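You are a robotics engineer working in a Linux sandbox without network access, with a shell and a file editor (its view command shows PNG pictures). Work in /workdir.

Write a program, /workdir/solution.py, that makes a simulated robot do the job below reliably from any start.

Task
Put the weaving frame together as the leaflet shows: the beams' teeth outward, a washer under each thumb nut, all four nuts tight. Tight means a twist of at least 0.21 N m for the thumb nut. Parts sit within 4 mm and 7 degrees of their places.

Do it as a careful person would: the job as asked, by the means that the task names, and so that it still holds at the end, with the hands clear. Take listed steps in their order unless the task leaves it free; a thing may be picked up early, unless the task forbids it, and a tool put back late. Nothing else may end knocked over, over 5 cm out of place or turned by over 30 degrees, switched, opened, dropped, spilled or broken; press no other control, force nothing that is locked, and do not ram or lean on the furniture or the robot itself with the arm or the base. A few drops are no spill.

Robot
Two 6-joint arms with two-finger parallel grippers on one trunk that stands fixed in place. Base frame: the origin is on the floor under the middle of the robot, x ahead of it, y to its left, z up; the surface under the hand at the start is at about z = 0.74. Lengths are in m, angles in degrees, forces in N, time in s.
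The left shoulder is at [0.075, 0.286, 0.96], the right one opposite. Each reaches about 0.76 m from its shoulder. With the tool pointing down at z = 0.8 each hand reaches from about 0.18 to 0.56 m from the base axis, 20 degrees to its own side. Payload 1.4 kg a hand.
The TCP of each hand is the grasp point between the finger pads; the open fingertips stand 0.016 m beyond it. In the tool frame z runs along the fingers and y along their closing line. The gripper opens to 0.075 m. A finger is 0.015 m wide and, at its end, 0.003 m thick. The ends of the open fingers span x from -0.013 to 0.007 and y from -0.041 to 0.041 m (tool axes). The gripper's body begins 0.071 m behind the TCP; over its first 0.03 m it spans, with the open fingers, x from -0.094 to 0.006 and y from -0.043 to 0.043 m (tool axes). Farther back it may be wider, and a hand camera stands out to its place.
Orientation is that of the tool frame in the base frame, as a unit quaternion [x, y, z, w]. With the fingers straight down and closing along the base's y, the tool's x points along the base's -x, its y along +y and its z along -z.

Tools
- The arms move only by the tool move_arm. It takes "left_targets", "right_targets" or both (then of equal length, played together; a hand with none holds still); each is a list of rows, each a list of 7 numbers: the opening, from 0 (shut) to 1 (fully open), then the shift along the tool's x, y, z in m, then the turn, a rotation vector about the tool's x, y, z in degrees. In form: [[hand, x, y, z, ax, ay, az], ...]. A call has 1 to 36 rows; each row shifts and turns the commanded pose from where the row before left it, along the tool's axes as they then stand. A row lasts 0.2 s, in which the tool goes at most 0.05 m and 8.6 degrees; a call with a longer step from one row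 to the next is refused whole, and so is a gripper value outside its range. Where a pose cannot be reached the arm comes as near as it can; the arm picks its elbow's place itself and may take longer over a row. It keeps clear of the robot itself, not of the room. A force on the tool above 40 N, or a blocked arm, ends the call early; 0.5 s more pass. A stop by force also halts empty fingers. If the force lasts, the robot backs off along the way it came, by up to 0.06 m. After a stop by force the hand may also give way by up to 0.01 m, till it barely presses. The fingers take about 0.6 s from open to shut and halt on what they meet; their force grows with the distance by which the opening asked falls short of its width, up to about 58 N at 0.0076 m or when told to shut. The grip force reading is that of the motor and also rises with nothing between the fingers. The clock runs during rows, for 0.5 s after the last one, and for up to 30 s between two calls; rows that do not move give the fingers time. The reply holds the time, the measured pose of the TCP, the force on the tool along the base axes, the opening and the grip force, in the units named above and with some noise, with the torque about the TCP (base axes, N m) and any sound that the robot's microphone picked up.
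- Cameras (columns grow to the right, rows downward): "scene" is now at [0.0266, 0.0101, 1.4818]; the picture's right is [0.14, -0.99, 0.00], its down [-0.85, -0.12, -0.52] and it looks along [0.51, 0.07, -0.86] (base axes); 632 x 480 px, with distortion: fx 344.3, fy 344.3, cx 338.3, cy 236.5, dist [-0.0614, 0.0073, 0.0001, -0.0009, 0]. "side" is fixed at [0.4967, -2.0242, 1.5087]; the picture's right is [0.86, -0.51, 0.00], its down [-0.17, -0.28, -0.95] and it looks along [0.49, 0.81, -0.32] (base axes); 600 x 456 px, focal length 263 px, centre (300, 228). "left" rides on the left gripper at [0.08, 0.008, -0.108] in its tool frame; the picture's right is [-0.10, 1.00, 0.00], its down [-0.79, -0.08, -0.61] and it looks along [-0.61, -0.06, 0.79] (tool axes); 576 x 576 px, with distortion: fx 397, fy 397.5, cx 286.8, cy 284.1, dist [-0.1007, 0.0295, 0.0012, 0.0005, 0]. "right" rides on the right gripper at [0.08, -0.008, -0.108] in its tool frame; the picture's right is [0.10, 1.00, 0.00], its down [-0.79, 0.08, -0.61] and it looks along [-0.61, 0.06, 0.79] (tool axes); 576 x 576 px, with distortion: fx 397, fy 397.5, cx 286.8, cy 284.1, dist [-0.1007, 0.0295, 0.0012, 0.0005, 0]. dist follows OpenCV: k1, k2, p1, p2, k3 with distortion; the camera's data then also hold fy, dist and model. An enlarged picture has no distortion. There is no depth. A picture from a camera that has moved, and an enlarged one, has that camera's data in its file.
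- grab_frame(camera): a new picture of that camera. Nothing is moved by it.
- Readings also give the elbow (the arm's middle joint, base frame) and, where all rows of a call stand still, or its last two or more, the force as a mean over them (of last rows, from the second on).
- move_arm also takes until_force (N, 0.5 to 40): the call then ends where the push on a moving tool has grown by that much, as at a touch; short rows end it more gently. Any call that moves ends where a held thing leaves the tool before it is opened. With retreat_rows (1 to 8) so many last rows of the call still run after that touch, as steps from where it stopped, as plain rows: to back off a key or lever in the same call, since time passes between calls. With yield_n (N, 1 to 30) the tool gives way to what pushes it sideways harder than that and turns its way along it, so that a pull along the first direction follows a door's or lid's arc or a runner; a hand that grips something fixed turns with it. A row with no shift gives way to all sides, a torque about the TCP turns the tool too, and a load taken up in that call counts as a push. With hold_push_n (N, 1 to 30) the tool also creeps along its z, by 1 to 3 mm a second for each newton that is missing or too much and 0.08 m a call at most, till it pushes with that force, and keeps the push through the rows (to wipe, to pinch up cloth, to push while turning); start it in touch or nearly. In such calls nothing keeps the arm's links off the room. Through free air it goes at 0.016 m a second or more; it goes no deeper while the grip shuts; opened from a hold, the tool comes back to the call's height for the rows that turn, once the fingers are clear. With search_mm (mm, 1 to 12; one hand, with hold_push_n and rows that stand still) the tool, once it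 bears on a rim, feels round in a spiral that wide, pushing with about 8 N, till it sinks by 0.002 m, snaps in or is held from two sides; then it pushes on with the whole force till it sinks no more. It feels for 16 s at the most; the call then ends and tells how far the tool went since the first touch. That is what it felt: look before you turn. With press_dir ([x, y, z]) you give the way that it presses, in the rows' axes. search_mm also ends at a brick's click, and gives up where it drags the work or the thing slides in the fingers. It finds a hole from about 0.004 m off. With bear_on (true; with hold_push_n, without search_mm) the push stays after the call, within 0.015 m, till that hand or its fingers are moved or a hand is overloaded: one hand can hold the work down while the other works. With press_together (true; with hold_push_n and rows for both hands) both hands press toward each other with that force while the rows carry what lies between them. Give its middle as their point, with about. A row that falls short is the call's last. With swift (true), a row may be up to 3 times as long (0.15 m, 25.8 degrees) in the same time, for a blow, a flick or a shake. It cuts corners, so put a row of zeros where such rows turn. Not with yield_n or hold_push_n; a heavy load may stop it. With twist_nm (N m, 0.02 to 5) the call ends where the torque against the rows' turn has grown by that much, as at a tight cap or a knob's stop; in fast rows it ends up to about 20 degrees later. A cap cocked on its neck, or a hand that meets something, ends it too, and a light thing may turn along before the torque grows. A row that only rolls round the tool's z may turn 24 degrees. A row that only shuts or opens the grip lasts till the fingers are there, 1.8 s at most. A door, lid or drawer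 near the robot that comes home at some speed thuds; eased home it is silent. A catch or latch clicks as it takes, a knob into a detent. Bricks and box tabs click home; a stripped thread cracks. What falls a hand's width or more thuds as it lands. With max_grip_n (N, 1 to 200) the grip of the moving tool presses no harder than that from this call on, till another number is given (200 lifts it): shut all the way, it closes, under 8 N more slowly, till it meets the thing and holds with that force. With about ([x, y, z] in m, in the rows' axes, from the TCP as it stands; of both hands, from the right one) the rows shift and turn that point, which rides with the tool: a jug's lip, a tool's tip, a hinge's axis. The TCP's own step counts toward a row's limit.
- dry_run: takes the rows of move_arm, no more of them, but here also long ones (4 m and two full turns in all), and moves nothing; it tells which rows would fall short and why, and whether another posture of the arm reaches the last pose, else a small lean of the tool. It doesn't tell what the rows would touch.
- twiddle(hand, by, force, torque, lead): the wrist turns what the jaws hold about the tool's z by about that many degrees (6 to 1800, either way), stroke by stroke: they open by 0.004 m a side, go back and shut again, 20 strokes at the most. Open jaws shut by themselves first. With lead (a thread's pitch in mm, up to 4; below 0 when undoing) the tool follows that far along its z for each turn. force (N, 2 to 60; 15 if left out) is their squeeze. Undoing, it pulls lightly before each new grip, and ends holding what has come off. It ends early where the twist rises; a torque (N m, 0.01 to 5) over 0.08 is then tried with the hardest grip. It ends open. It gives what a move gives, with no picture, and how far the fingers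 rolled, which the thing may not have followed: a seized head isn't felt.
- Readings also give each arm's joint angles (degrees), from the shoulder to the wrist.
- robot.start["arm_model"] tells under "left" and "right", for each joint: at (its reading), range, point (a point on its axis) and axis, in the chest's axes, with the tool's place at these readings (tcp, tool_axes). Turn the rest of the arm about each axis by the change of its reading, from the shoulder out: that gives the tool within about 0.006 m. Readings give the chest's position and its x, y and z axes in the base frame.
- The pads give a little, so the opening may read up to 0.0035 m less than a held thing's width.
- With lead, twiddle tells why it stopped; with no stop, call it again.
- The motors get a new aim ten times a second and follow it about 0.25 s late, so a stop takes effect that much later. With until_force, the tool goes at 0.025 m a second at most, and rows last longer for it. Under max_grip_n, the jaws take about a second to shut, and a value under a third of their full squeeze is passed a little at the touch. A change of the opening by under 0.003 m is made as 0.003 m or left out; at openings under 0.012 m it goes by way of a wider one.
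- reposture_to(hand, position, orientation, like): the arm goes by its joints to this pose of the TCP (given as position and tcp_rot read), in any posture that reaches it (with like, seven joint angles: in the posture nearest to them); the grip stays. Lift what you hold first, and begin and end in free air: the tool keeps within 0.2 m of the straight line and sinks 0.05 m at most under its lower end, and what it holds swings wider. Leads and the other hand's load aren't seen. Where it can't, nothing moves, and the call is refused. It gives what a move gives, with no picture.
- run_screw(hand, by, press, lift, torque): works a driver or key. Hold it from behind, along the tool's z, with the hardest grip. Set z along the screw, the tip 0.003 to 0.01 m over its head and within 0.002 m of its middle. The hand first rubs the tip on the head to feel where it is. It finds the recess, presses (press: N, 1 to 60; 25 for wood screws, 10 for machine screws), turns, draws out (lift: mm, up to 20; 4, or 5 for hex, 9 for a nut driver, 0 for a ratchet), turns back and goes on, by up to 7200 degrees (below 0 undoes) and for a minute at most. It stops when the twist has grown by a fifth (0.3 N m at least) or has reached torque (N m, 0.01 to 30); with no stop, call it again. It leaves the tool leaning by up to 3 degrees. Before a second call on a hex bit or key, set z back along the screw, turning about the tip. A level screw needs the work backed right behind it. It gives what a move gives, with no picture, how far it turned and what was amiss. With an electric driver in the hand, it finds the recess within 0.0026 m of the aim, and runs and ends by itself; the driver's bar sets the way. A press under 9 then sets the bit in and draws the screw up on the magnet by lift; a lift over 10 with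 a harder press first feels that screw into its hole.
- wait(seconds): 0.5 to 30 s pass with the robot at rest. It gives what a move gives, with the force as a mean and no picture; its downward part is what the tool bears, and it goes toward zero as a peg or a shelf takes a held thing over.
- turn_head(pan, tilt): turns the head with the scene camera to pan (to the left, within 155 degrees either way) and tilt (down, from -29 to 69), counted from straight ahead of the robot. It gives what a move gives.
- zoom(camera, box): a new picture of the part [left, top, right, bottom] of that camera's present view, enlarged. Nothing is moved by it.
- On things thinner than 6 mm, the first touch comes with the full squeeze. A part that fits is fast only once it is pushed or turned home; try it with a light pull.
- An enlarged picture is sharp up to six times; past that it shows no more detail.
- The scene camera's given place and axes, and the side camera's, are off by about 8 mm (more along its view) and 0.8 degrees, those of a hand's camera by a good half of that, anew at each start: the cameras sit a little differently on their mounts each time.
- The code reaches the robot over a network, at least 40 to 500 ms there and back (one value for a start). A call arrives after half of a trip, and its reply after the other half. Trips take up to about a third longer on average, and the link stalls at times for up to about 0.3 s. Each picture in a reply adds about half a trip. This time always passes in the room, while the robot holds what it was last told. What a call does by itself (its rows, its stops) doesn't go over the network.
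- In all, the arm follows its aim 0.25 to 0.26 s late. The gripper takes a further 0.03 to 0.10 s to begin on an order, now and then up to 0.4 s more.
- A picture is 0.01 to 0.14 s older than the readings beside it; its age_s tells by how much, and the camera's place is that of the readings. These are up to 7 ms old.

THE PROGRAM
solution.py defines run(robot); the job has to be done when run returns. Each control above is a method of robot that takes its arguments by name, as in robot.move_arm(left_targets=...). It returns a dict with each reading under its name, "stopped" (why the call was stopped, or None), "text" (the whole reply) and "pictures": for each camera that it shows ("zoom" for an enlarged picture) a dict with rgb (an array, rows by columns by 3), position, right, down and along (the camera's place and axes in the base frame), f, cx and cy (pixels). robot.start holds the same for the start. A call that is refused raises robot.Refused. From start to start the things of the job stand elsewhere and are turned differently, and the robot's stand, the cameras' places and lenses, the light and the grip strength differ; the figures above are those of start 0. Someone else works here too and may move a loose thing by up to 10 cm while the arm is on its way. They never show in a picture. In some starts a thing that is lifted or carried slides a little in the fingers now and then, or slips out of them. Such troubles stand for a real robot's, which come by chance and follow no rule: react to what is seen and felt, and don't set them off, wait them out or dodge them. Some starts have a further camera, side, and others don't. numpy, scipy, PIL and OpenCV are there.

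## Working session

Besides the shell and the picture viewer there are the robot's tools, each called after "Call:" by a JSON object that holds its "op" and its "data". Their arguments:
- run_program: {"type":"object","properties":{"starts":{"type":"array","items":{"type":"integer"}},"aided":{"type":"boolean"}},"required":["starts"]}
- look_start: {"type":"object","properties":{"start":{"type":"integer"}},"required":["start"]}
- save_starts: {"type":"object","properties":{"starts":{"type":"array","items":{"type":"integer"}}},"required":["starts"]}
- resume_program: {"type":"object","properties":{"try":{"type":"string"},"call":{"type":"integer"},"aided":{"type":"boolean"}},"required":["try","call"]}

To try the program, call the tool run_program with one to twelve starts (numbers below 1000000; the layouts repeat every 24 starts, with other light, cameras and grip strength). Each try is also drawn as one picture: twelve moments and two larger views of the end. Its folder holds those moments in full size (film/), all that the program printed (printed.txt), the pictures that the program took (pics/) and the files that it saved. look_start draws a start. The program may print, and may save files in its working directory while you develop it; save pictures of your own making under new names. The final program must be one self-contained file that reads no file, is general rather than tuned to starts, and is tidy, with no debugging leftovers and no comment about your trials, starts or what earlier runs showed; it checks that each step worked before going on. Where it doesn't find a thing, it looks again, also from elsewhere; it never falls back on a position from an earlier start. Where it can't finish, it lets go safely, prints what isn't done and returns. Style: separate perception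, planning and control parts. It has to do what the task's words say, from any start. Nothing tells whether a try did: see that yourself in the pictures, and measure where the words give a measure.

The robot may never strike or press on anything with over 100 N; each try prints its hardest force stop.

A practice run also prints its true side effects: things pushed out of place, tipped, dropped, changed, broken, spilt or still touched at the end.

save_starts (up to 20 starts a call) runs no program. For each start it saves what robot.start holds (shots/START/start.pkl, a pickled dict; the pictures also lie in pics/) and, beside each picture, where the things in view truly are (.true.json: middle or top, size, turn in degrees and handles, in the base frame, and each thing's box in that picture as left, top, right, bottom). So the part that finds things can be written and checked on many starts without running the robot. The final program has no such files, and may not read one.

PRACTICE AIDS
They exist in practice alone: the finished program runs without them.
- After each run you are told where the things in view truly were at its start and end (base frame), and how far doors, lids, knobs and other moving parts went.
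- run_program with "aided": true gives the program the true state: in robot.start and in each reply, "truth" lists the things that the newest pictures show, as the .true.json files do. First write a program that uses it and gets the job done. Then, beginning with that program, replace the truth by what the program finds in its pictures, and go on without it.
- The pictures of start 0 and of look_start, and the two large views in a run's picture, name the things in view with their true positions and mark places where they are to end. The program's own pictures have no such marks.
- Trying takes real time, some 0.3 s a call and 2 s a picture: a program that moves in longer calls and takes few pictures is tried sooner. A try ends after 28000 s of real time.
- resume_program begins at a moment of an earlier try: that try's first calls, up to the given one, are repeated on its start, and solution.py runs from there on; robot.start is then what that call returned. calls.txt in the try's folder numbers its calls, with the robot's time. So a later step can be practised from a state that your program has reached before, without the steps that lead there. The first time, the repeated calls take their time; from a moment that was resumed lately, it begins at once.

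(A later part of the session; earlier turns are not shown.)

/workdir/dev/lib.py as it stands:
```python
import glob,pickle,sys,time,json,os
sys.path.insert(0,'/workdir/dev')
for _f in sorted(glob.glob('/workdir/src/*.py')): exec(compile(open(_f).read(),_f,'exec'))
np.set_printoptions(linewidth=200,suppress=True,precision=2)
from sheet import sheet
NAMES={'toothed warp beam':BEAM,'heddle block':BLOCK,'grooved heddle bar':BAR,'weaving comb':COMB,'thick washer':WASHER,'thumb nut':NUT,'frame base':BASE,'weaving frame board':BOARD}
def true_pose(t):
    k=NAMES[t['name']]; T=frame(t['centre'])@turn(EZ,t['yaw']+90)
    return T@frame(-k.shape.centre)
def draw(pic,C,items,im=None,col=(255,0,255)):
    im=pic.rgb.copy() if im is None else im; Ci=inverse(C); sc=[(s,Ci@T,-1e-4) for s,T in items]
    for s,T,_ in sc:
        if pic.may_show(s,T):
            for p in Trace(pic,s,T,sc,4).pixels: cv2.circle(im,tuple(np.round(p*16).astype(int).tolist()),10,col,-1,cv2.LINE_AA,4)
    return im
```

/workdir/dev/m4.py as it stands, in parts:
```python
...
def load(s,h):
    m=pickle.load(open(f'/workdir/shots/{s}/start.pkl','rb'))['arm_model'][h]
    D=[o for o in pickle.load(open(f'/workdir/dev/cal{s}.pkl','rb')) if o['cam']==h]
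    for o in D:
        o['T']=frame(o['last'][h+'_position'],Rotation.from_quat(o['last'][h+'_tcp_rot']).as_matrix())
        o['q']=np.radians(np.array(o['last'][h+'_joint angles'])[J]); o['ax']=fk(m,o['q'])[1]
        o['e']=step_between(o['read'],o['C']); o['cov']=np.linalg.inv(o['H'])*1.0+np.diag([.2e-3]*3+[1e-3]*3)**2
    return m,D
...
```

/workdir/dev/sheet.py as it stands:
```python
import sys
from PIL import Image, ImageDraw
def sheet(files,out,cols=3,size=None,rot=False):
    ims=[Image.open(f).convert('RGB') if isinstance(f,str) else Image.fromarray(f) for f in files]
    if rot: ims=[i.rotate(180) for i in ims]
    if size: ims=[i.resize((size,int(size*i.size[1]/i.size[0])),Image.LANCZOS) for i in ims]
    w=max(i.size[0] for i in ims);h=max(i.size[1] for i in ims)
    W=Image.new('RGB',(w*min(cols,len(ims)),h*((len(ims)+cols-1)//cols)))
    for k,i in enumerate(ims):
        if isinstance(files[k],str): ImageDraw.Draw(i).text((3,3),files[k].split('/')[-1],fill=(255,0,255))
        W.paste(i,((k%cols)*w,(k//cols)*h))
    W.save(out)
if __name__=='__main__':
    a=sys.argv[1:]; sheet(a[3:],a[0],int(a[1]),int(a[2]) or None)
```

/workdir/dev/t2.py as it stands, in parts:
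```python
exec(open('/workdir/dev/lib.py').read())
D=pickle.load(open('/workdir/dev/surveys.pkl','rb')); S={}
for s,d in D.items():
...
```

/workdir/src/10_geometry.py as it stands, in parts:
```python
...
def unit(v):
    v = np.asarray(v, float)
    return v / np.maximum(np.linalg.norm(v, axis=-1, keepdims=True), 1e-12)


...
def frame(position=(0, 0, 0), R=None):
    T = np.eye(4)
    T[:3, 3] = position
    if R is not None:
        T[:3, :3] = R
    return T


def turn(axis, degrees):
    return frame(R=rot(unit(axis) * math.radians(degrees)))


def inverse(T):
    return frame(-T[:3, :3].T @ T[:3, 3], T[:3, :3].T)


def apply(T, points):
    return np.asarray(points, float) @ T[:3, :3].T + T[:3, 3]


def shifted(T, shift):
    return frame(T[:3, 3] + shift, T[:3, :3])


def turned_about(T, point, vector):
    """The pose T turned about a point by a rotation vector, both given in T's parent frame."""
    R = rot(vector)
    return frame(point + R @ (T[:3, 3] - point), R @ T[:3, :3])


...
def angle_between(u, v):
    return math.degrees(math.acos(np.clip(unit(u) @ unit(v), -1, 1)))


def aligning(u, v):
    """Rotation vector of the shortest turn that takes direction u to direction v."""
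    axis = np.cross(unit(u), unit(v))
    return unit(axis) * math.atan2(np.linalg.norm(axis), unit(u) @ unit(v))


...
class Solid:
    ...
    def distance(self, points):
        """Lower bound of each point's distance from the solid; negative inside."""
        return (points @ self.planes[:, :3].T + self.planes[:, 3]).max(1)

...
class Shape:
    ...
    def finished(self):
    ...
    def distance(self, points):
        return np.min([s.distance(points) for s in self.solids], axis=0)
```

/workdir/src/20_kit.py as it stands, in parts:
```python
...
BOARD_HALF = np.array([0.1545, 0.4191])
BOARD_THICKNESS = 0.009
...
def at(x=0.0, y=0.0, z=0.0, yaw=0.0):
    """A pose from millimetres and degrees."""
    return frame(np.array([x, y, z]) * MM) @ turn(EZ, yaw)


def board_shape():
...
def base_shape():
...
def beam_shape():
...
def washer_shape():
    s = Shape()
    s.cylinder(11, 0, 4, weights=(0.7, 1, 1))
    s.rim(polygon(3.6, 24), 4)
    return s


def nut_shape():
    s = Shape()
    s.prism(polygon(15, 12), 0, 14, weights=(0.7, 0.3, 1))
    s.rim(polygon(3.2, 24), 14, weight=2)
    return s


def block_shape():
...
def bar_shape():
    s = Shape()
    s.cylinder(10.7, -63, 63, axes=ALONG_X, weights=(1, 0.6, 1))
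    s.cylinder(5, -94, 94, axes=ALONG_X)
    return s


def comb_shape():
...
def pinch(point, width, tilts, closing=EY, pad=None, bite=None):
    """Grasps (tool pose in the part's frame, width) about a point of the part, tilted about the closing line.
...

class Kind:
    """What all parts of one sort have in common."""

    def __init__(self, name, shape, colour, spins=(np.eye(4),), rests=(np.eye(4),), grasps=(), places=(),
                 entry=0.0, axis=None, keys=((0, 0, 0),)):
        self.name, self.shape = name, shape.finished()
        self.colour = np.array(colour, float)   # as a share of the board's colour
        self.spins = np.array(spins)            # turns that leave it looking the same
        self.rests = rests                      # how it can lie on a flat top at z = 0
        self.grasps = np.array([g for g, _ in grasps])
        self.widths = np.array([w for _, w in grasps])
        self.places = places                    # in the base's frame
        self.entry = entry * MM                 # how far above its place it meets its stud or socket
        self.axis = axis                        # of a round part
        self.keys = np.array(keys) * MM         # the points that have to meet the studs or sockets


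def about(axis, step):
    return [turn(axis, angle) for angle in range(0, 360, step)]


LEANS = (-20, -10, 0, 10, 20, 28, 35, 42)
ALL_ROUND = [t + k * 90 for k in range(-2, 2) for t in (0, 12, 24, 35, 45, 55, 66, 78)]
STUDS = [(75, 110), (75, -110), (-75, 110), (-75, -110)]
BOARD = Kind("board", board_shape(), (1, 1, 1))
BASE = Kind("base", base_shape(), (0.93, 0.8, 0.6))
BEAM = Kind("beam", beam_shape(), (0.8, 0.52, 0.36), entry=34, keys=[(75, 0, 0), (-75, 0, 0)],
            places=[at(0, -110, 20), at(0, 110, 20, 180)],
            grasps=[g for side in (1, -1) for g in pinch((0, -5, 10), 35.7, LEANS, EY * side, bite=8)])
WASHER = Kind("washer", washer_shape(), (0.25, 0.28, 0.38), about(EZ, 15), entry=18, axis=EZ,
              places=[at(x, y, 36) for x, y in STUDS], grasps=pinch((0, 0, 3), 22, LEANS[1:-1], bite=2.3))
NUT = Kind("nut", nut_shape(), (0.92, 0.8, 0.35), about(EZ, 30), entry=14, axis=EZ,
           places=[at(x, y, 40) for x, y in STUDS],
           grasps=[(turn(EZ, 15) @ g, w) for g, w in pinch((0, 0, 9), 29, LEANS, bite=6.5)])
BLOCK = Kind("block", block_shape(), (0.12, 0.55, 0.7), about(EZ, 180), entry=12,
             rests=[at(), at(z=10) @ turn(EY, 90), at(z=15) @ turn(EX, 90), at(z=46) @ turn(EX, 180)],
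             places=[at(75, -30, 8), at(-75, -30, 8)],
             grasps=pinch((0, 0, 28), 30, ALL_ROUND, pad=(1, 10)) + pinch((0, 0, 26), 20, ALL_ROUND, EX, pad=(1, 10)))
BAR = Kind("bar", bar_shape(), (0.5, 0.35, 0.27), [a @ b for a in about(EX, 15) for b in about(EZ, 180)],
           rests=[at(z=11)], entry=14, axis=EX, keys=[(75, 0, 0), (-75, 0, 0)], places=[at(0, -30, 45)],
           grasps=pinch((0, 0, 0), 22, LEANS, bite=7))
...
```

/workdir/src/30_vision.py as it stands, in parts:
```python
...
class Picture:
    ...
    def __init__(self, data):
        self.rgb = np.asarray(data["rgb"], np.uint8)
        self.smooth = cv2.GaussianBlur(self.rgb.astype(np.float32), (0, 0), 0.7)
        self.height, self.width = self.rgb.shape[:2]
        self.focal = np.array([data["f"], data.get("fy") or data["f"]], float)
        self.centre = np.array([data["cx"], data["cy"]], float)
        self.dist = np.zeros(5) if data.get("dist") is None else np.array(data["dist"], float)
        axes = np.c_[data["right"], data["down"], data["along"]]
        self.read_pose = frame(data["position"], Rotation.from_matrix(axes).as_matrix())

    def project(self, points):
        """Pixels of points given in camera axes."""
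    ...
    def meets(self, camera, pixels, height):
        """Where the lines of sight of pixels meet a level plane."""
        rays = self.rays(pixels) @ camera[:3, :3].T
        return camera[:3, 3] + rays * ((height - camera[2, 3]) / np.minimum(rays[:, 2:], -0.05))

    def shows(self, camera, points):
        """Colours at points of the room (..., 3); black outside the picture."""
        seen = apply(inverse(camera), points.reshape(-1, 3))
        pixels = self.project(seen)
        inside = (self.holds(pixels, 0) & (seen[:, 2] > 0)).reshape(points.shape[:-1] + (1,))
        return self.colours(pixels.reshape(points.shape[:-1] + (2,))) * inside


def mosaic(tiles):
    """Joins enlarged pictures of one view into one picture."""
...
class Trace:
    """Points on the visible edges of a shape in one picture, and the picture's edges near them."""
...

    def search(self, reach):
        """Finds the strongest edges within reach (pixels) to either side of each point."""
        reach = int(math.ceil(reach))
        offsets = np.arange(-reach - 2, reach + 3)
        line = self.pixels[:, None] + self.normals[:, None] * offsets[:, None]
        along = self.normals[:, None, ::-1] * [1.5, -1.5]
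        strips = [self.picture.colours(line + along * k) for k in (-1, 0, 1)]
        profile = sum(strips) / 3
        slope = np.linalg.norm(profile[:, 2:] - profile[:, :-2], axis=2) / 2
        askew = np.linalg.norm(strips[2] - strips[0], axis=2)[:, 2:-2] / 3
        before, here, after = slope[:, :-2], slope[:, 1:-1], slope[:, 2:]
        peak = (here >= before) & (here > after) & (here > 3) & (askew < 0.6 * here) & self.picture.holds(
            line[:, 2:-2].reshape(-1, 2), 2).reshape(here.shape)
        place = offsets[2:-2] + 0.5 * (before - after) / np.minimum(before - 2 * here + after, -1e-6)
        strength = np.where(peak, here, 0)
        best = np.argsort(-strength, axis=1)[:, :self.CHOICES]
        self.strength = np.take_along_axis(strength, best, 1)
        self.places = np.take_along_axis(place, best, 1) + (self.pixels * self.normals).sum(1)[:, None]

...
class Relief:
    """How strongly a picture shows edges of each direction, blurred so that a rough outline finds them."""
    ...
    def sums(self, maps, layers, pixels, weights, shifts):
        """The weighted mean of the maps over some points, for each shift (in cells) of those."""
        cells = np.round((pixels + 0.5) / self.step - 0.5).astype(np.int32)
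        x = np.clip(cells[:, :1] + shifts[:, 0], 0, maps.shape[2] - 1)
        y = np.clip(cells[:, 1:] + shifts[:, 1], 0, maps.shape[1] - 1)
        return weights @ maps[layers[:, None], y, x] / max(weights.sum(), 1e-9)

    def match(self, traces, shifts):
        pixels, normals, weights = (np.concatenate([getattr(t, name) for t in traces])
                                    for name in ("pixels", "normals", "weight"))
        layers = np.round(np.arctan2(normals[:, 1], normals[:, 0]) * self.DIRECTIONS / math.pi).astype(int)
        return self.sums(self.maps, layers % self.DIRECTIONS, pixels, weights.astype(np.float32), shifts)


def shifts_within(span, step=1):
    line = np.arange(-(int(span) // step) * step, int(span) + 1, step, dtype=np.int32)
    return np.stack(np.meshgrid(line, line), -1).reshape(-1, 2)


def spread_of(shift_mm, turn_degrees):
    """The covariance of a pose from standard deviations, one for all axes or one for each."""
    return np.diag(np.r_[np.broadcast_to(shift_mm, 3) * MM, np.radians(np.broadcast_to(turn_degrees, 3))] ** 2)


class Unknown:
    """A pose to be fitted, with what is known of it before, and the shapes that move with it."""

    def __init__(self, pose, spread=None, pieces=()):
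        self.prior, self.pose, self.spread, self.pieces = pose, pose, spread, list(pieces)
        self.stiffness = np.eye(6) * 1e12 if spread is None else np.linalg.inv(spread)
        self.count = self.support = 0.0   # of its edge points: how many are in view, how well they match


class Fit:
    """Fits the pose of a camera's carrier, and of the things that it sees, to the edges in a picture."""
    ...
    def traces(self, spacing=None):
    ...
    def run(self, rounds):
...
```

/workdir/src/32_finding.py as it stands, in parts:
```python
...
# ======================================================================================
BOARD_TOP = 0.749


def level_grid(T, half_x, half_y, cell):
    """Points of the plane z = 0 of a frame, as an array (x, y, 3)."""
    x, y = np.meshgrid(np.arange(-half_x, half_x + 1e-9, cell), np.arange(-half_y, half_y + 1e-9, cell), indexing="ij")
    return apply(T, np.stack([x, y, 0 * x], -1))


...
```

```bash
cd /workdir; python3 - <<'E'
s=open('/workdir/src/20_kit.py').read()
old=s[s.index('class Kind:'):]
new='''class Kind:
    """What all parts of one sort have in common.

    Colours are ranges of log(red/green), log(blue/green) and log(green), with the board's colour as white.
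    """

    def __init__(self, name, shape, colours=(), spins=(np.eye(4),), rests=(np.eye(4),), grasps=(), holders=(),
                 places=(), entry=0.0, axis=None, keys=((0, 0, 0),)):
        self.name, self.shape = name, shape.finished()
        self.colours = np.array(colours, float).reshape(-1, 3, 2)
        self.spins = np.array(spins)   # turns that leave it looking the same
        self.axis = axis               # of a round part
        self.rests = rests             # how it can lie on a flat top at z = 0
        self.holders = holders         # where the board has a seat for it, in the board's frame
        self.places = places           # where it belongs, in the base's frame
        self.entry = entry * MM        # how far above its place it meets its stud or socket
        self.keys = np.array(keys) * MM   # its points that have to meet the studs or sockets
        self.grasps = np.array([pose for pose, _ in grasps])
        self.widths = np.array([width for _, width in grasps])

    def nearest(self, pose, like):
        """Of the poses that look the same as `pose`, the one nearest to `like`."""
        if self.axis is not None:
            axis, other = pose[:3, :3] @ self.axis, like[:3, :3] @ self.axis
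            if self.axis @ EZ == 0 and axis @ other < 0:
                axis = -axis
            return frame(pose[:3, 3], rot(aligning(other, axis)) @ like[:3, :3])
        poses = pose @ self.spins
        return poses[np.einsum("nij,ij->n", poses[:, :3, :3], like[:3, :3]).argmax()]


def about(axis, step):
    return [turn(axis, angle) for angle in range(0, 360, step)]


LEANS = (-20, -10, 0, 10, 20, 28, 35, 42)
ALL_ROUND = [lean + quarter * 90 for quarter in range(-2, 2) for lean in (0, 12, 24, 35, 45, 55, 66, 78)]
STUDS = [(75, 110), (75, -110), (-75, 110), (-75, -110)]
BOARD = Kind("board", board_shape())
BASE = Kind("base", base_shape(), [0.04, 0.22, -0.32, -0.05, -1.2, 0.1], holders=[at(10)])
BEAM = Kind("beam", beam_shape(), [0.24, 0.65, -0.6, -0.04, -1.9, 0],
            holders=[at(0, 205, 10), at(0, 275, 10)], places=[at(0, -110, 20), at(0, 110, 20, 180)],
            entry=34, keys=[(75, 0, 0), (-75, 0, 0)],
            grasps=[g for side in (1, -1) for g in pinch((0, -5, 10), 35.7, LEANS, EY * side, bite=8)])
WASHER = Kind("washer", washer_shape(), [-0.2, 0.05, 0.1, 0.36, -2.2, -0.5], about(EZ, 15), axis=EZ,
              holders=[at(35, y, 7.8) for y in (-200, -255, -310, -365)], places=[at(x, y, 36) for x, y in STUDS],
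              entry=18, grasps=pinch((0, 0, 3), 22, LEANS[1:-1], bite=2.3))
NUT = Kind("nut", nut_shape(),
           [-0.2, 0.35, -1.6, -0.34, -1.6, 0.6] + [-0.3, -0.07, -0.5, 0.4, 0.02, 0.6], about(EZ, 30), axis=EZ,
           places=[at(x, y, 40) for x, y in STUDS], entry=14,
           grasps=[(turn(EZ, 15) @ pose, width) for pose, width in pinch((0, 0, 9), 29, LEANS, bite=6.5)])
BLOCK = Kind("block", block_shape(),
             [-2, -0.48, 0, 0.4, -2, 0.3] + [-0.6, -0.28, 0.18, 0.35, -0.25, 0.3], about(EZ, 180),
             rests=[at(), at(z=10) @ turn(EY, 90), at(z=15) @ turn(EX, 90), at(z=46) @ turn(EX, 180)],
             holders=[at(110, -200, 4), at(110, -270, 4)], places=[at(75, -30, 8), at(-75, -30, 8)], entry=12,
             grasps=pinch((0, 0, 28), 30, ALL_ROUND, pad=(1, 10)) + pinch((0, 0, 26), 20, ALL_ROUND, EX, pad=(1, 10)))
BAR = Kind("bar", bar_shape(), [0.13, 0.5, -0.3, 0.1, -2.3, -0.45],
           [a @ b for a in about(EX, 15) for b in about(EZ, 180)], axis=EX, rests=[at(z=11)],
           holders=[at(0, 350, 16)], places=[at(0, -30, 45)], entry=14, keys=[(75, 0, 0), (-75, 0, 0)],
           grasps=pinch((0, 0, 0), 22, LEANS, bite=7))
COMB = Kind("comb", comb_shape(), [0.5, 2, -0.1, 0.4, -2.6, -0.3], about(EZ, 180),
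            rests=[at(z=3.7) @ turn(EX, 90)], holders=[at(110, -360, 3)], places=[at(0, 40, 7)],
            entry=13, keys=[(15, 0, 0), (-15, 0, 0)],
            grasps=pinch((0, 0, 46), 7.4, LEANS, pad=(0, 8)) + [
                g for pad in ((1, 10), (4, 14.2), (-2.5, 14.2))
                for g in pinch((0, 0, 46), 51, ALL_ROUND[5:-4], EX, pad=pad)])
STEPS = (BEAM, WASHER, NUT, BLOCK, BAR, COMB)   # in the leaflet's order
'''
open('/workdir/src/20_kit.py','w').write(s.replace(old,new))
E
cat > src/25_world.py <<'E'
# ======================================================================================
# What is known of the bench: bodies and the height of everything
# ======================================================================================
BOARD_TOP = 0.749
BENCH_TOP = BOARD_TOP - BOARD_THICKNESS


def spread_of(shift_mm, turn_degrees):
    """The covariance of a pose from standard deviations, one for all axes or one for each."""
    return np.diag(np.r_[np.broadcast_to(shift_mm, 3) * MM, np.radians(np.broadcast_to(turn_degrees, 3))] ** 2)


def lying_spread(shift_mm, yaw_degrees):
    """The covariance of a pose that is known to lie flat at a known height."""
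    return spread_of((shift_mm, shift_mm, 0.05), (0.03, 0.03, yaw_degrees))


class Body:
    """One real thing. It lies loose, or a carrier (an arm, the base) has it at a pose in its own frame."""

    def __init__(self, kind, pose, level=True):
        self.kind, self.carrier, self.local, self.level = kind, None, pose, level
        self.spread = lying_spread(1.5, 2) if level else spread_of(3, 4)
        self.place = None   # which of its kind's places it fills

    @property
    def pose(self):
        return self.local if self.carrier is None else self.carrier.pose @ self.local

    @property
    def middle(self):
        return apply(self.pose, self.kind.shape.centre)

    def put(self, pose, carrier=None):
        self.carrier, self.local = carrier, pose if carrier is None else inverse(carrier.pose) @ pose


class Terrain:
    """A map of the heights over the bench."""
    CELL = 1.5 * MM
    CORNER, SIZE = np.array([-0.05, -0.95]), (800, 1300)

    def __init__(self, heights=None):
        self.heights = np.full(self.SIZE, BENCH_TOP, np.float32) if heights is None else heights

    @classmethod
    def columns(cls, shape, T):
        """For each solid of a shape: the cells that it covers, and its lowest and highest points there."""
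        for solid in shape.solids:
            corners = (apply(T, solid.corners)[:, :2] - cls.CORNER) / cls.CELL
            low, high = np.maximum(corners.min(0), 0), np.minimum(corners.max(0) + 1, cls.SIZE)
            cells = np.mgrid[int(low[0]):max(int(high[0]), 0), int(low[1]):max(int(high[1]), 0)].reshape(2, -1).T
            normals = solid.planes[:, :3] @ T[:3, :3].T
            rise = np.where(np.abs(normals[:, 2]) < 1e-6, 1e-6, normals[:, 2])
            z = (normals @ T[:3, 3] - solid.planes[:, 3] - (cells * cls.CELL + cls.CORNER) @ normals[:, :2].T) / rise
            bottom, top = z[:, rise < 0].max(1), z[:, rise > 0].min(1)
            yield cells[bottom < top], bottom[bottom < top], top[bottom < top]

    @classmethod
    def underside(cls, shape, T):
        return np.concatenate([np.c_[cells * cls.CELL + cls.CORNER, bottom] for cells, bottom, _ in cls.columns(shape, T)])

    def with_bodies(self, bodies):
        heights = self.heights.copy()
        for body in bodies:
            for cells, _, top in self.columns(body.kind.shape, body.pose):
                heights[tuple(cells.T)] = np.maximum(heights[tuple(cells.T)], top)
        return Terrain(heights)

    def grown(self, margin):
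        """The map with everything wider by a margin, or narrower if that is negative."""
        size = 2 * int(round(abs(margin) / self.CELL)) + 1
        kernel = cv2.getStructuringElement(cv2.MORPH_ELLIPSE, (size, size))
        return Terrain((cv2.dilate if margin > 0 else cv2.erode)(self.heights, kernel))

    def height(self, points):
        cells = np.round((points[..., :2] - self.CORNER) / self.CELL).astype(int)
        return self.heights[np.clip(cells[..., 0], 0, self.SIZE[0] - 1), np.clip(cells[..., 1], 0, self.SIZE[1] - 1)]

    def clearance(self, points):
        """How far the lowest of some points (..., n, 3) stays above the map."""
        return (points[..., 2] - self.height(points)).min(-1)
E
python3 - <<'E'
s=open('/workdir/src/30_vision.py').read()
a=s.index('def spread_of'); b=s.index('class Unknown')
s=s[:a]+s[b:]
s=s.replace('''    def shows(self, camera, points):''','''    def likeness(self, colours, kind):
        """How well colours (..., 3) suit a kind of part, from 0 to 1; `white` is the board's colour here."""
        red, green, blue = np.moveaxis(np.log((colours + 3) / (self.white + 3), dtype=np.float32), -1, 0)
        best = 0
        for ranges in kind.colours:
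            inside = [np.minimum(value - low, high - value) / blur
                      for value, (low, high), blur in zip((red - green, blue - green, green), ranges, (0.05, 0.05, 0.15))]
            best = np.maximum(best, np.clip(np.min(inside, 0) + 0.7, 0, 1))
        return best

    def shows(self, camera, points):''')
s=s.replace('''        axes = np.c_[data''','''        self.white = np.array([220.0, 195, 150])
        axes = np.c_[data''')
s=s.replace('''    def search(self, reach):''','''    def beside(self, distance):
        """Pixels at a distance outside the shape's outline, or inside if that is negative."""
        return (self.pixels + self.normals * distance)[self.outline]

    def search(self, reach):''')
open('/workdir/src/30_vision.py','w').write(s)
s=open('/workdir/src/32_finding.py').read()
s=s.replace("BOARD_TOP = 0.749\n\n\n","")
s+='''

def set_white(picture, camera, board):
    """Takes the board's colour in this picture as its white, if enough of the board shows."""
    colours = picture.shows(camera, level_grid(board, 0.15, 0.41, 0.006)).reshape(-1, 3)
    colours = colours[colours[:, 0] > 100]
    if len(colours) > 30:
        picture.white = np.median(colours, 0)


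def colour_match(picture, kind, trace):
    """How much of the rim of a traced shape has the colour of its kind."""
    inside = trace.beside(-2.5)
    return float(picture.likeness(picture.colours(inside[None]), kind).mean()) if len(inside) else 0.0


def attitudes(kind, any_tilt):
    """Rotations to try for a part: the ways it can lie, at all headings, or else all tilts."""
    period = 360 if kind.axis is None and len(kind.spins) == 1 else 180
    if not any_tilt:
        step = min(15.0, math.degrees(5 * MM / kind.shape.radius))
        if kind.axis is not None and kind.axis @ EZ:
            return [turn(EZ, yaw)[:3, :3] for yaw in (0, 15)]
        return [(turn(EZ, yaw) @ rest)[:3, :3] for rest in kind.rests
                for yaw in np.arange(0, period if rest[2, 2] ** 2 > 0.5 else 360, step)]
    small = kind.shape.radius < 0.05
    tilts = np.arange(18, 180 if kind.axis is None else 91, 18) if small else (9, 18, 28)
    rolls = np.arange(0, period, 18 if small else 4) if kind.axis is None or not small else [0]
    return [(turn((math.cos(a), math.sin(a), 0), tilt) @ turn(EZ, roll))[:3, :3] for tilt in tilts for roll in rolls
            for a in np.linspace(0, 2 * math.pi, 4 + int(16 * math.sin(math.radians(tilt))), endpoint=False)]


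class Finder:
    """Finds parts in one picture whose camera pose is known."""
    SURE, LIKELY = 0.62, 0.47   # marks: the share of edges that match, plus a part for the colour

    def __init__(self, picture, camera, board, screens=()):
        self.picture, self.camera, self.board, self.screens = picture, camera, board, list(screens)
        self.back = inverse(camera)
        set_white(picture, camera, board.pose)
        ahead = picture.meets(camera, np.array([picture.width, picture.height]) / 2, BOARD_TOP)[0]
        scale = picture.focal[0] / apply(self.back, ahead)[2]
        self.relief = Relief(picture, max(1, int(round(1.3 * MM * scale))))
        self.cell = self.relief.step / scale
        self.scenery, self.terrain = [], None

    def find(self, kind, wanted, known, guesses):
        """Up to `wanted` more parts of a kind; guesses are poses to try first, as (pose, lies flat)."""
        known, found = list(known), []
        self.take_in(known)
        likeness = self.picture.likeness(self.relief.small, kind)

        def accept(candidates, least):
            for mark, body in sorted(candidates, key=lambda item: -item[0]):
                if mark > least and len(found) < wanted and not any(overlap(body, other) for other in known + found):
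                    found.append(body)
            self.take_in(known + found)

        doubtful = [self.judge(kind, pose, level, 1.5) for pose, level in guesses]
        accept(doubtful, self.SURE)
        for any_tilt in (False, True):
            for seed in self.seeds(kind, likeness, found + known)[:wanted - len(found) + (0 if any_tilt else 3)]:
                if len(found) < wanted:
                    doubtful += self.search(kind, seed, likeness, any_tilt)
                    accept(doubtful, self.SURE)
        accept(doubtful, self.LIKELY)
        return found

    def take_in(self, bodies):
        self.scenery = self.screens + [(b.kind.shape, self.back @ b.pose, -0.1 * MM) for b in [self.board] + bodies]
        self.terrain = Terrain().with_bodies([self.board] + bodies).grown(-Terrain.CELL)

    def seeds(self, kind, likeness, bodies):
        """Pixels where the kind's colour gathers on or near the board, away from the known bodies."""
        free = np.ones(likeness.shape, np.uint8)
        for body in bodies:
            for solid in body.kind.shape.solids:
                outline = self.picture.project(apply(self.back @ body.pose, solid.corners)) / self.relief.step
                cv2.fillConvexPoly(free, cv2.convexHull(outline.astype(np.int32)), 0)
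        radius = kind.shape.radius / self.cell
        mass = cv2.GaussianBlur(likeness * cv2.erode(free, np.ones((3, 3))), (0, 0), radius * 0.45)
        peaks = np.argwhere((mass == cv2.dilate(mass, np.ones((int(radius) | 1,) * 2))) & (mass > 0.06))
        if not len(peaks):
            return []
        pixels = (peaks[:, ::-1] + 0.5) * self.relief.step
        spots = apply(inverse(self.board.pose), self.picture.meets(self.camera, pixels, BOARD_TOP + 0.01))
        off = np.linalg.norm(np.maximum(np.abs(spots[:, :2]) - BOARD_HALF, 0), axis=1)
        rank = mass[tuple(peaks.T)] / (1 + (off / 0.04) ** 2)
        return [pixels[i] for i in np.argsort(-rank) if off[i] < 0.16]

    def search(self, kind, seed, likeness, any_tilt):
        """The best few fits of a part near a pixel, as (mark, body)."""
        span = kind.shape.radius * 0.6 / self.cell + 3
        shifts = shifts_within(span, 1 if span < 14 else 2)
        middle = self.picture.meets(self.camera, seed, BOARD_TOP + 0.012)[0]
        rough = []
        for R in attitudes(kind, any_tilt):
            pose = frame(middle - R @ kind.shape.centre, R)
            trace = Trace(self.picture, kind.shape, self.back @ pose, [], (3 + span / 12) * self.relief.step)
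            if trace.outline.sum() > 5:
                inner, outer = (self.relief.sums(likeness[None], np.zeros(len(rim), int), rim, np.ones(len(rim)), shifts)
                                for rim in (trace.beside(k * self.relief.step) for k in (-2, 3)))
                scores = self.relief.match([trace], shifts) + 0.25 * (inner - 0.5 * outer)
                moved = self.picture.meets(self.camera, seed + shifts[scores.argmax()] * self.relief.step, middle[2])
                rough.append((scores.max(), shifted(pose, moved[0] - middle)))
        rough.sort(key=lambda item: -item[0])
        fitted = [self.refine(kind, pose, spread_of(4, 9), []) for _, pose in rough[:12 if any_tilt else 5]]
        fitted.sort(key=lambda item: -item[0])
        return [result for _, unknown in fitted[:2] for result in self.settle(kind, unknown.pose)]

    def refine(self, kind, pose, spread, scenery):
        part = Unknown(pose, spread, [(kind.shape, np.eye(4))])
        fit = Fit(self.picture, Unknown(self.camera), np.eye(4), [part], scenery, 3).run(Fit.COARSE[1:] + Fit.FINE)
        if part.count < 10:
            return 0.0, part
        colour = np.mean([colour_match(self.picture, kind, trace) for _, _, trace in fit.traces()] or [0])
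        return (part.support + 0.3 * colour) * part.count / (part.count + 3), part

    def judge(self, kind, pose, level, leeway_mm):
        spread = lying_spread(leeway_mm, 3) if level else spread_of(leeway_mm, 4)
        mark, part = self.refine(kind, pose, spread, self.scenery)
        return mark, Body(kind, part.pose, level)

    def settle(self, kind, pose):
        """A part's fits when it is slid along the line of sight until it rests on something."""
        axis = EZ if kind.axis is None else kind.axis
        flat = [(turn(EZ, yaw) @ rest)[:3, :3] for rest in kind.rests for yaw in [0]]
        ups = np.array([(spin[:3, :3].T @ R[2]) for R in flat for spin in kind.spins])
        up = ups[(ups @ pose[2, :3]).argmax()]
        if kind.axis is not None and not axis @ EZ:
            up = unit(pose[2, :3] - axis * (pose[2, :3] @ axis))
        middle = apply(pose, kind.shape.centre)
        tries = [(pose, False)]
        if angle_between(pose[:3, :3] @ up, EZ) < 10:
            tries.append((turned_about(pose, middle, aligning(pose[:3, :3] @ up, EZ)), True))
        results = []
        for pose, level in tries:
            under = Terrain.underside(kind.shape, pose)
            under = under[np.argsort(under[:, 2])][::max(1, len(under) // 600)]
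            slides = unit(middle - self.camera[:3, 3]) * np.arange(-70, 40, 0.5)[:, None] * MM
            gaps = self.terrain.clearance(under + slides[:, None])
            for i in np.flatnonzero((gaps[:-1] > 0) & (gaps[1:] <= 0) & (gaps[:-1] < 2 * MM))[-2:]:
                mark, body = self.judge(kind, shifted(pose, slides[i] - EZ * gaps[i]), level, 1)
                results.append((mark + 0.04 * level, body))
        return results


def overlap(one, other):
    """Whether two bodies would be inside each other."""
    if np.linalg.norm(one.middle - other.middle) > one.kind.shape.radius + other.kind.shape.radius:
        return False
    if one.kind is other.kind:
        return np.linalg.norm(one.middle - other.middle) < 0.015
    return other.kind.shape.distance(apply(inverse(other.pose), one.middle[None]))[0] < -5 * MM
'''
open('/workdir/src/32_finding.py','w').write(s)
E
cat > dev/t3.py <<'E'
exec(open('/workdir/dev/lib.py').read())
D=pickle.load(open('/workdir/dev/surveys.pkl','rb')); ims=[]
nog='noguess' in sys.argv
for s,d in D.items():
    if any(a.isdigit() for a in sys.argv) and str(s) not in sys.argv: continue
    t0=time.time(); M=mosaic(d['tiles']); C=d['C']; board=Body(BOARD,d['B']); F=Finder(M,C,board); known=[]; out=[]
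    for k in (BASE,BEAM,COMB,BAR,BLOCK,NUT,WASHER):
        n=max(1,len(k.places)); t1=time.time()
        f=F.find(k,n,known,[] if nog and k is not COMB else [(d['B']@h,True) for h in k.holders]); known+=f
        tr=[t for t in d['truth'] if NAMES.get(t['name']) is k]
        txt=f'{k.name}({time.time()-t1:.1f}s)'+('' if len(f)==n else ' MISSING')
        for b in f:
            t=min(tr,key=lambda t:np.linalg.norm(t['centre']-b.middle)); e=np.linalg.norm(t['centre']-b.middle)*1000
            F.take_in([o for o in known if o is not b]); m=F.judge(k,b.pose,b.level,1)[0]
            tilt=angle_between(b.pose[:3,2],EZ)
            txt+=f' {m:.2f}'+(f'[e{e:.1f}]' if e>1.6 else '')+('' if b.level and tilt<1 and t['tilt']<1 else f"[{'L' if b.level else 'n'}{tilt:.0f}/{t['tilt']}]")
        out.append(txt)
    print(s,*out,sep=' | ')
E
python3 dev/t3.py
```

```text
0 | base(0.3s) 0.94 | beam(0.3s) 0.97 0.96 | comb(0.1s) 0.80 | bar(0.6s) 0.75[L0/11] | block(3.1s) 0.71 0.71[n54/55] | nut(1.8s) MISSING | washer(0.1s) 0.93 0.93 0.89 0.74
1 | base(0.4s) 0.87 | beam(0.3s) 0.92 0.91 | comb(0.2s) 0.72 | bar(0.7s) 0.76[L1/11] | block(0.7s) 0.61 0.82[n97/97] | nut(0.5s) 0.73 0.76 0.66 0.73 | washer(0.1s) 0.86 0.86 0.85 0.85
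3 | base(0.4s) 0.92 | beam(0.3s) 0.96 0.94 | comb(0.2s) 0.77 | bar(0.7s) 0.73[L0/11] | block(1.9s) 0.69 0.82[L90/90] | nut(1.2s) MISSING 0.74 0.71 | washer(0.1s) 0.90 0.89 0.89 0.88
4 | base(0.4s) 0.89 | beam(0.3s) 0.91 0.90 | comb(0.2s) 0.71 | bar(0.7s) 0.74[L3/4] | block(0.6s) 0.69 0.73[n76/76] | nut(0.5s) 0.74 0.73 0.78 0.79[n1/0] | washer(0.1s) 0.88 0.86 0.85 0.86
6 | base(0.3s) 0.93 | beam(0.2s) 0.95 0.95 | comb(0.1s) 0.76 | bar(0.6s) 0.76 | block(0.4s) 0.80 0.81 | nut(0.4s) 0.67 0.84 0.66[e7.3][n14/14] 0.75 | washer(0.1s) 0.91 0.90 0.88 0.88
7 | base(0.4s) 0.93 | beam(0.3s) 0.95 0.95 | comb(0.2s) 0.78 | bar(0.7s) 0.79[L2/1] | block(0.7s) 0.82[L90/90] 0.85[n98/97] | nut(0.5s) 0.78 0.78 0.82 0.82 | washer(0.1s) 0.90 0.89 0.89 0.88
8 | base(0.4s) 0.90 | beam(0.3s) 0.94 0.92 | comb(0.1s) 0.75 | bar(0.7s) 0.85[L0/28] | block(2.3s) 0.70 0.65[n70/70] | nut(1.0s) 0.81 0.64 0.73 0.59[e4.5][n42/42] | washer(0.1s) 0.92 0.91 0.90 0.86
10 | base(0.2s) 0.90 | beam(0.2s) 0.91 0.90 | comb(0.1s) 0.67 | bar(0.5s) 0.74[L0/91] | block(0.5s) 0.72 0.78 | nut(0.4s) 0.71 0.71 0.70 0.69 | washer(0.1s) 0.90 0.88 0.88 0.87
26 | base(0.3s) 0.88 | beam(0.3s) 0.89 0.88 | comb(0.1s) 0.69 | bar(0.7s) 0.70 | block(0.6s) 0.69 0.66 | nut(0.5s) 0.76 0.74 0.73 0.76 | washer(0.1s) 0.88 0.88 0.86 0.84
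29 | base(0.3s) 0.89 | beam(0.2s) 0.91 0.89 | comb(0.1s) 0.71 | bar(0.5s) 0.77[L1/11] | block(0.6s) 0.66 0.81 | nut(0.5s) 0.76 0.66 0.74 0.67 | washer(0.2s) 0.93 0.89 0.89 0.89
33 | base(0.2s) 0.95 | beam(0.2s) 0.95 0.94 | comb(0.1s) 0.73 | bar(0.5s) 0.79[L0/11] | block(0.6s) 0.73 0.79 | nut(0.4s) 0.75 0.75 0.75 0.66 | washer(0.1s) 0.92 0.90 0.89 0.89
35 | base(0.4s) 0.93 | beam(0.4s) 0.94 0.93 | comb(0.2s) 0.76 | bar(0.7s) 0.74[L1/0] | block(0.4s) 0.80 0.73 | nut(0.5s) 0.81 0.81 0.80 0.81 | washer(0.1s) 0.91 0.88 0.87 0.87
```

```bash
cd /workdir; cat > dev/t4.py <<'E'
exec(open('/workdir/dev/lib.py').read())
D=pickle.load(open('/workdir/dev/surveys.pkl','rb')); ims=[]
for s in (0,3,33):
    d=D[s]; M=mosaic(d['tiles']); C=d['C']; board=Body(BOARD,d['B']); F=Finder(M,C,board)
    L=M.likeness(M.smooth,NUT); p=M.project(apply(inverse(C)@d['B'],np.array([[-.05,-.3,0]])))[0].astype(int)
    sl=np.s_[max(p[1]-200,0):p[1]+200,p[0]-250:p[0]+250]
    ims+=[M.rgb[sl],np.dstack([(L[sl]*255).astype(np.uint8)]*3)]
sheet(ims[::2]+ims[1::2],'/workdir/pics/s.png',3,400)
E
python3 dev/t4.py
```

```text
(no output)
```

View /workdir/pics/s.png

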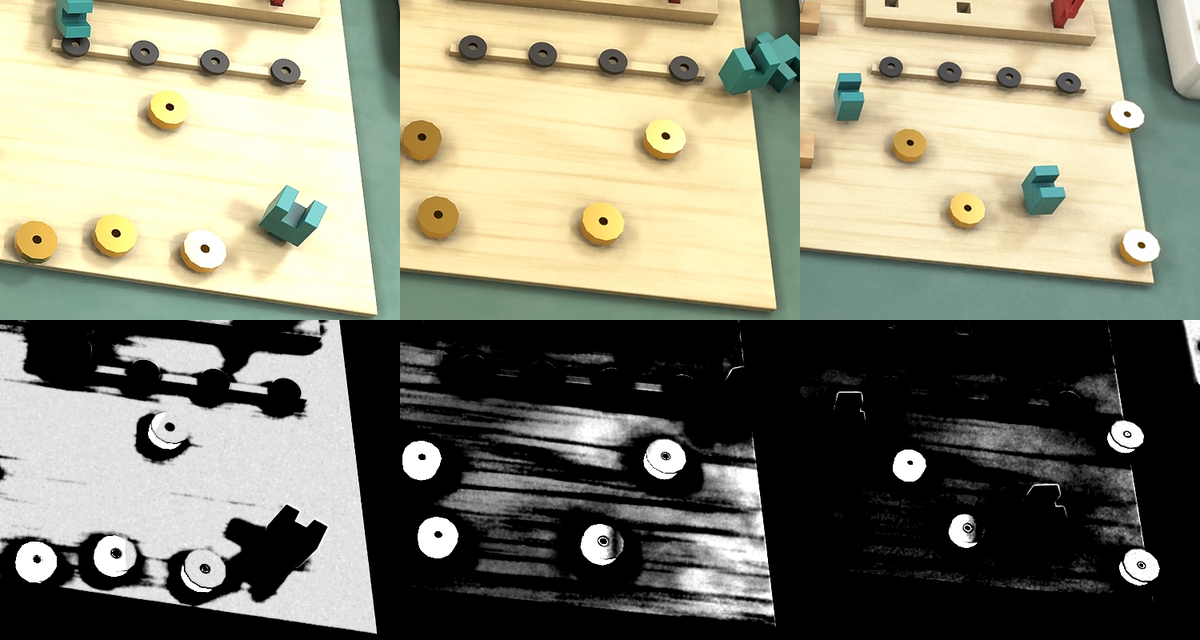

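```bash
cd /workdir; python3 - <<'E'
s=open('/workdir/src/20_kit.py').read()
s=s.replace('''NUT = Kind("nut", nut_shape(),
           [-0.2, 0.35, -1.6, -0.34, -1.6, 0.6] + [-0.3, -0.07, -0.5, 0.4, 0.02, 0.6], about(EZ, 30), axis=EZ,''','''NUT = Kind("nut", nut_shape(),
           [-0.2, 0.35, -1.6, -0.34, -1.6, 0.6] + [-0.3, 0, -0.5, -0.14, 0, 0.6] + [-0.3, -0.06, 0.16, 0.4, 0, 0.6],
           about(EZ, 30), axis=EZ,''')
s=s.replace("with the board's colour as white.\n","with the board's colour as white:\n    its own colour first, then what it looks like with a sheen.\n")
open('/workdir/src/20_kit.py','w').write(s)
s=open('/workdir/src/30_vision.py').read()
s=s.replace('''def likeness(self, colours, kind):
        """How well colours (..., 3) suit a kind of part, from 0 to 1; `white` is the board's colour here."""''','''def likeness(self, colours, palette):
        """How well colours (..., 3) suit a part's palette, from 0 to 1; `white` is the board's colour here."""''').replace("for ranges in kind.colours:","for ranges in palette:")
open('/workdir/src/30_vision.py','w').write(s)
s=open('/workdir/src/32_finding.py').read()
s=s.replace("picture.colours(inside[None]), kind)","picture.colours(inside[None]), kind.colours)").replace("likeness(self.relief.small, kind)","likeness(self.relief.small, kind.colours)")
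s=s.replace("self.seeds(kind, likeness, found + known)","self.seeds(kind, found + known)").replace("def seeds(self, kind, likeness, bodies):","def seeds(self, kind, bodies):").replace("        free = np.ones(likeness.shape","        likeness = self.picture.likeness(self.relief.small, kind.colours[:1])\n        free = np.ones(likeness.shape")
s=s.replace("flat = [(turn(EZ, yaw) @ rest)[:3, :3] for rest in kind.rests for yaw in [0]]\n        ups = np.array([(spin[:3, :3].T @ R[2]) for R in flat for spin in kind.spins])","ups = np.array([(rest @ spin)[2, :3] for rest in kind.rests for spin in kind.spins])")
open('/workdir/src/32_finding.py','w').write(s)
E
python3 dev/t3.py noguess | cut -c1-330
```

```text
0 | base(5.1s) 0.94 | beam(2.5s) 0.97 0.78[e332.8] | comb(0.1s) 0.80 | bar(6.1s) 0.47[e565.8][L0/11] | block(2.1s) 0.71 0.71[n54/55] | nut(0.5s) 0.81 0.78 0.76 0.81 | washer(0.9s) MISSING 0.89 0.93 0.94
1 | base(5.2s) 0.87 | beam(18.2s) 0.92 0.91 | comb(0.2s) 0.72 | bar(0.7s) 0.76[L1/11] | block(0.7s) 0.61 0.82[n97/97] | nut(0.6s) 0.66 0.73 0.70 0.69 | washer(0.5s) 0.87 0.86 0.86 0.86
3 | base(4.5s) 0.92 | beam(1.4s) 0.96 0.94 | comb(0.2s) 0.77 | bar(0.7s) 0.73[L0/11] | block(1.9s) 0.69 0.82[L90/90] | nut(0.5s) 0.74 0.71 0.77 0.68 | washer(0.5s) 0.89 0.90 0.90 0.89
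4 | base(5.1s) 0.92[n0/0] | beam(20.8s) 0.91 0.90 | comb(0.2s) 0.71 | bar(0.8s) 0.74[L3/4] | block(0.7s) 0.69 0.73[n76/76] | nut(0.6s) 0.74 0.73 0.76[n1/0] 0.72 | washer(0.5s) 0.86 0.86 0.89 0.88
6 | base(4.9s) 0.93 | beam(1.3s) 0.95 0.95 | comb(0.1s) 0.76 | bar(0.6s) 0.76 | block(2.1s) 0.81 0.55[e16.2] | nut(0.5s) 0.67 0.66[e7.3][n14/14] 0.78 0.69 | washer(0.5s) 0.89 0.92 0.92 0.88
7 | base(6.0s) 0.96[n0/0] | beam(1.5s) 0.95 0.95 | comb(0.2s) 0.78 | bar(0.8s) 0.79[L2/1] | block(0.8s) 0.82[L90/90] 0.85[n98/97] | nut(0.5s) 0.78 0.82 0.79 0.71 | washer(0.5s) 0.89 0.90 0.92 0.89
8 | base(5.2s) 0.94[n0/0] | beam(1.5s) 0.94 0.92 | comb(0.2s) 0.75 | bar(0.8s) 0.85[L0/28] | block(2.2s) 0.70 0.65[n70/70] | nut(1.1s) 0.81 0.72 0.70 0.59[e4.5][n42/42] | washer(0.5s) 0.89 0.90 0.92 0.91
10 | base(2.9s) 0.90 | beam(12.8s) 0.91 0.65[e4.0] | comb(0.1s) 0.67 | bar(0.5s) 0.74[L0/91] | block(0.6s) 0.78 0.72 | nut(0.5s) 0.71 0.66 0.71 0.61 | washer(0.4s) 0.90 0.88 0.89 0.87
26 | base(5.4s) 0.88 | beam(1.5s) 0.89 0.88 | comb(0.2s) 0.69 | bar(0.7s) 0.70 | block(0.6s) 0.69 0.66 | nut(0.5s) 0.76 0.73 0.64 0.70 | washer(0.5s) 0.88 0.87[n1/0] 0.89 0.89
29 | base(4.5s) 0.89 | beam(1.1s) 0.89 0.68[e4.0] | comb(0.2s) 0.71 | bar(0.5s) 0.77[L1/11] | block(0.6s) 0.66 0.81 | nut(0.5s) 0.76 0.66 0.74 0.67 | washer(0.5s) 0.94 0.89 0.89 0.89
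33 | base(3.2s) 0.95 | beam(1.0s) 0.95 0.94 | comb(0.1s) 0.73 | bar(0.5s) 0.79[L0/11] | block(0.6s) 0.73 0.79 | nut(0.5s) 0.75 0.74 0.75 0.75 | washer(0.4s) 0.89 0.91 0.92 0.92
35 | base(5.1s) 0.93 | beam(1.5s) 0.94 0.93 | comb(0.2s) 0.76 | bar(0.7s) 0.74[L1/0] | block(2.1s) 0.73 0.56[e15.5] | nut(0.5s) 0.81 0.83 0.80 0.81 | washer(0.4s) 0.89 0.91 0.91 0.90
```

```bash
cd /workdir; python3 - <<'E'
s=open('/workdir/src/32_finding.py').read()
s=s.replace('''            for seed in self.seeds(kind, found + known)[:wanted - len(found) + (0 if any_tilt else 3)]:
                if len(found) < wanted:
                    doubtful += self.search(kind, seed, likeness, any_tilt)
                    accept(doubtful, self.SURE)
''','''            tried = []
            while len(found) < wanted and len(tried) < wanted + (1 if any_tilt else 4):
                fresh = [seed for seed in self.seeds(kind, found + known)
                         if all(np.linalg.norm(seed - old) > 8 * self.relief.step for old in tried)]
                if not fresh:
                    break
                tried.append(fresh[0])
                doubtful += self.search(kind, fresh[0], likeness, any_tilt)
                accept(doubtful, self.SURE)
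''')
s=s.replace('''        return (part.support + 0.3 * colour) * part.count / (part.count + 3), part''','''        whole = Trace(self.picture, kind.shape, self.back @ part.pose, [], 3).weight.sum()
        return part.support * (0.6 + 0.8 * colour) * min(1.0, 0.6 + 0.6 * part.count / whole), part''')
s=s.replace('''        tries = [(pose, False)]
        if angle_between(pose[:3, :3] @ up, EZ) < 10:''','''        lean = angle_between(pose[:3, :3] @ up, EZ)
        tries = [(pose, False)] if lean > 2.5 else []
        if lean < 10:''')
s=s.replace("SURE, LIKELY = 0.62, 0.47   # marks: the share of edges that match, plus a part for the colour","SURE, LIKELY = 0.52, 0.33   # marks: the share of edges that match, weighed by colour and by how much shows")
open('/workdir/src/32_finding.py','w').write(s)
E
python3 dev/t3.py noguess | cut -c1-330
```

```text
0 | base(4.6s) 0.89 | beam(2.3s) 0.94 0.94 | comb(0.1s) 0.72 | bar(0.5s) 0.63[L0/11] | block(2.2s) 0.57 0.60[n54/55] | nut(0.4s) 0.70 0.66 0.62 0.69 | washer(1.8s) 0.83 0.90 0.92 0.33[e294.0][n91/0]
1 | base(5.0s) 0.79 | beam(2.4s) 0.88 0.86 | comb(0.1s) 0.60 | bar(0.5s) 0.63[L1/11] | block(2.3s) 0.75[n97/97] 0.48 | nut(0.4s) 0.54 0.61 0.57 0.52 | washer(0.4s) 0.82 0.82 0.81 0.83
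3 | base(4.6s) 0.86 | beam(2.5s) 0.93 0.91 | comb(0.1s) 0.67 | bar(0.5s) 0.58[L0/11] | block(0.6s) 0.57 0.73[L90/90] | nut(0.4s) 0.62 0.59 0.66 0.51 | washer(0.4s) 0.84 0.86 0.87 0.86
4 | base(5.3s) 0.82 | beam(22.1s) 0.86 0.85 | comb(0.1s) 0.58 | bar(0.6s) 0.60[L3/4] | block(0.6s) 0.57 0.62[n76/76] | nut(0.5s) 0.62 0.61 0.56 0.54 | washer(0.5s) 0.81 0.81 0.86 0.84
6 | base(4.4s) 0.88 | beam(2.1s) 0.92 0.92 | comb(0.1s) 0.66 | bar(0.5s) 0.64 | block(2.1s) 0.73 0.41[e16.2] | nut(2.1s) 0.56 0.54[e7.3][n14/14] 0.66 0.44 | washer(0.4s) 0.85 0.89 0.89 0.84
7 | base(5.0s) 0.87 | beam(1.2s) 0.92 0.91 | comb(0.1s) 0.69 | bar(0.6s) 0.66[L2/1] | block(0.7s) 0.76[L90/90] 0.81[n98/97] | nut(0.5s) 0.67 0.72 0.68 0.51 | washer(0.4s) 0.85 0.86 0.88 0.85
8 | base(4.9s) 0.84 | beam(1.2s) 0.90 0.88 | comb(0.1s) 0.65 | bar(0.5s) 0.73[L0/28] | block(2.2s) 0.57 0.50[e12.0][n110/70] | nut(2.2s) 0.71 0.57 0.52 0.45[e4.5][n42/42] | washer(0.8s) 0.86 0.87 0.92 0.90
10 | base(3.5s) 0.84 | beam(1.8s) 0.86 0.85 | comb(0.1s) 0.53 | bar(0.4s) 0.61[L0/91] | block(0.5s) 0.70 0.62 | nut(2.0s) 0.60 0.51 0.59 0.44 | washer(0.3s) 0.91 0.89 0.89 0.87
26 | base(4.8s) 0.81 | beam(1.3s) 0.83 0.82 | comb(0.1s) 0.56 | bar(0.5s) 0.55 | block(0.5s) 0.57 0.54 | nut(2.2s) 0.64 0.61 0.51 0.45 | washer(0.4s) 0.84 0.79 0.87 0.87
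29 | base(3.6s) 0.83 | beam(0.9s) 0.83 0.56[e4.0] | comb(0.1s) 0.60 | bar(0.4s) 0.65[L1/11] | block(0.5s) 0.53 0.75 | nut(0.4s) 0.64 0.55 0.63 0.55 | washer(0.6s) 0.96 0.90 0.88 0.90
33 | base(3.0s) 0.90 | beam(0.9s) 0.92 0.91 | comb(0.1s) 0.62 | bar(0.4s) 0.67[L0/11] | block(0.5s) 0.62 0.68 | nut(0.4s) 0.65 0.63 0.63 0.62 | washer(0.3s) 0.88 0.93 0.94 0.94
35 | base(4.9s) 0.87 | beam(1.3s) 0.91 0.89 | comb(0.1s) 0.66 | bar(0.5s) 0.61[L1/0] | block(2.2s) 0.63 0.42[e15.5] | nut(0.5s) 0.70 0.72 0.69 0.69 | washer(0.4s) 0.84 0.88 0.88 0.85
```

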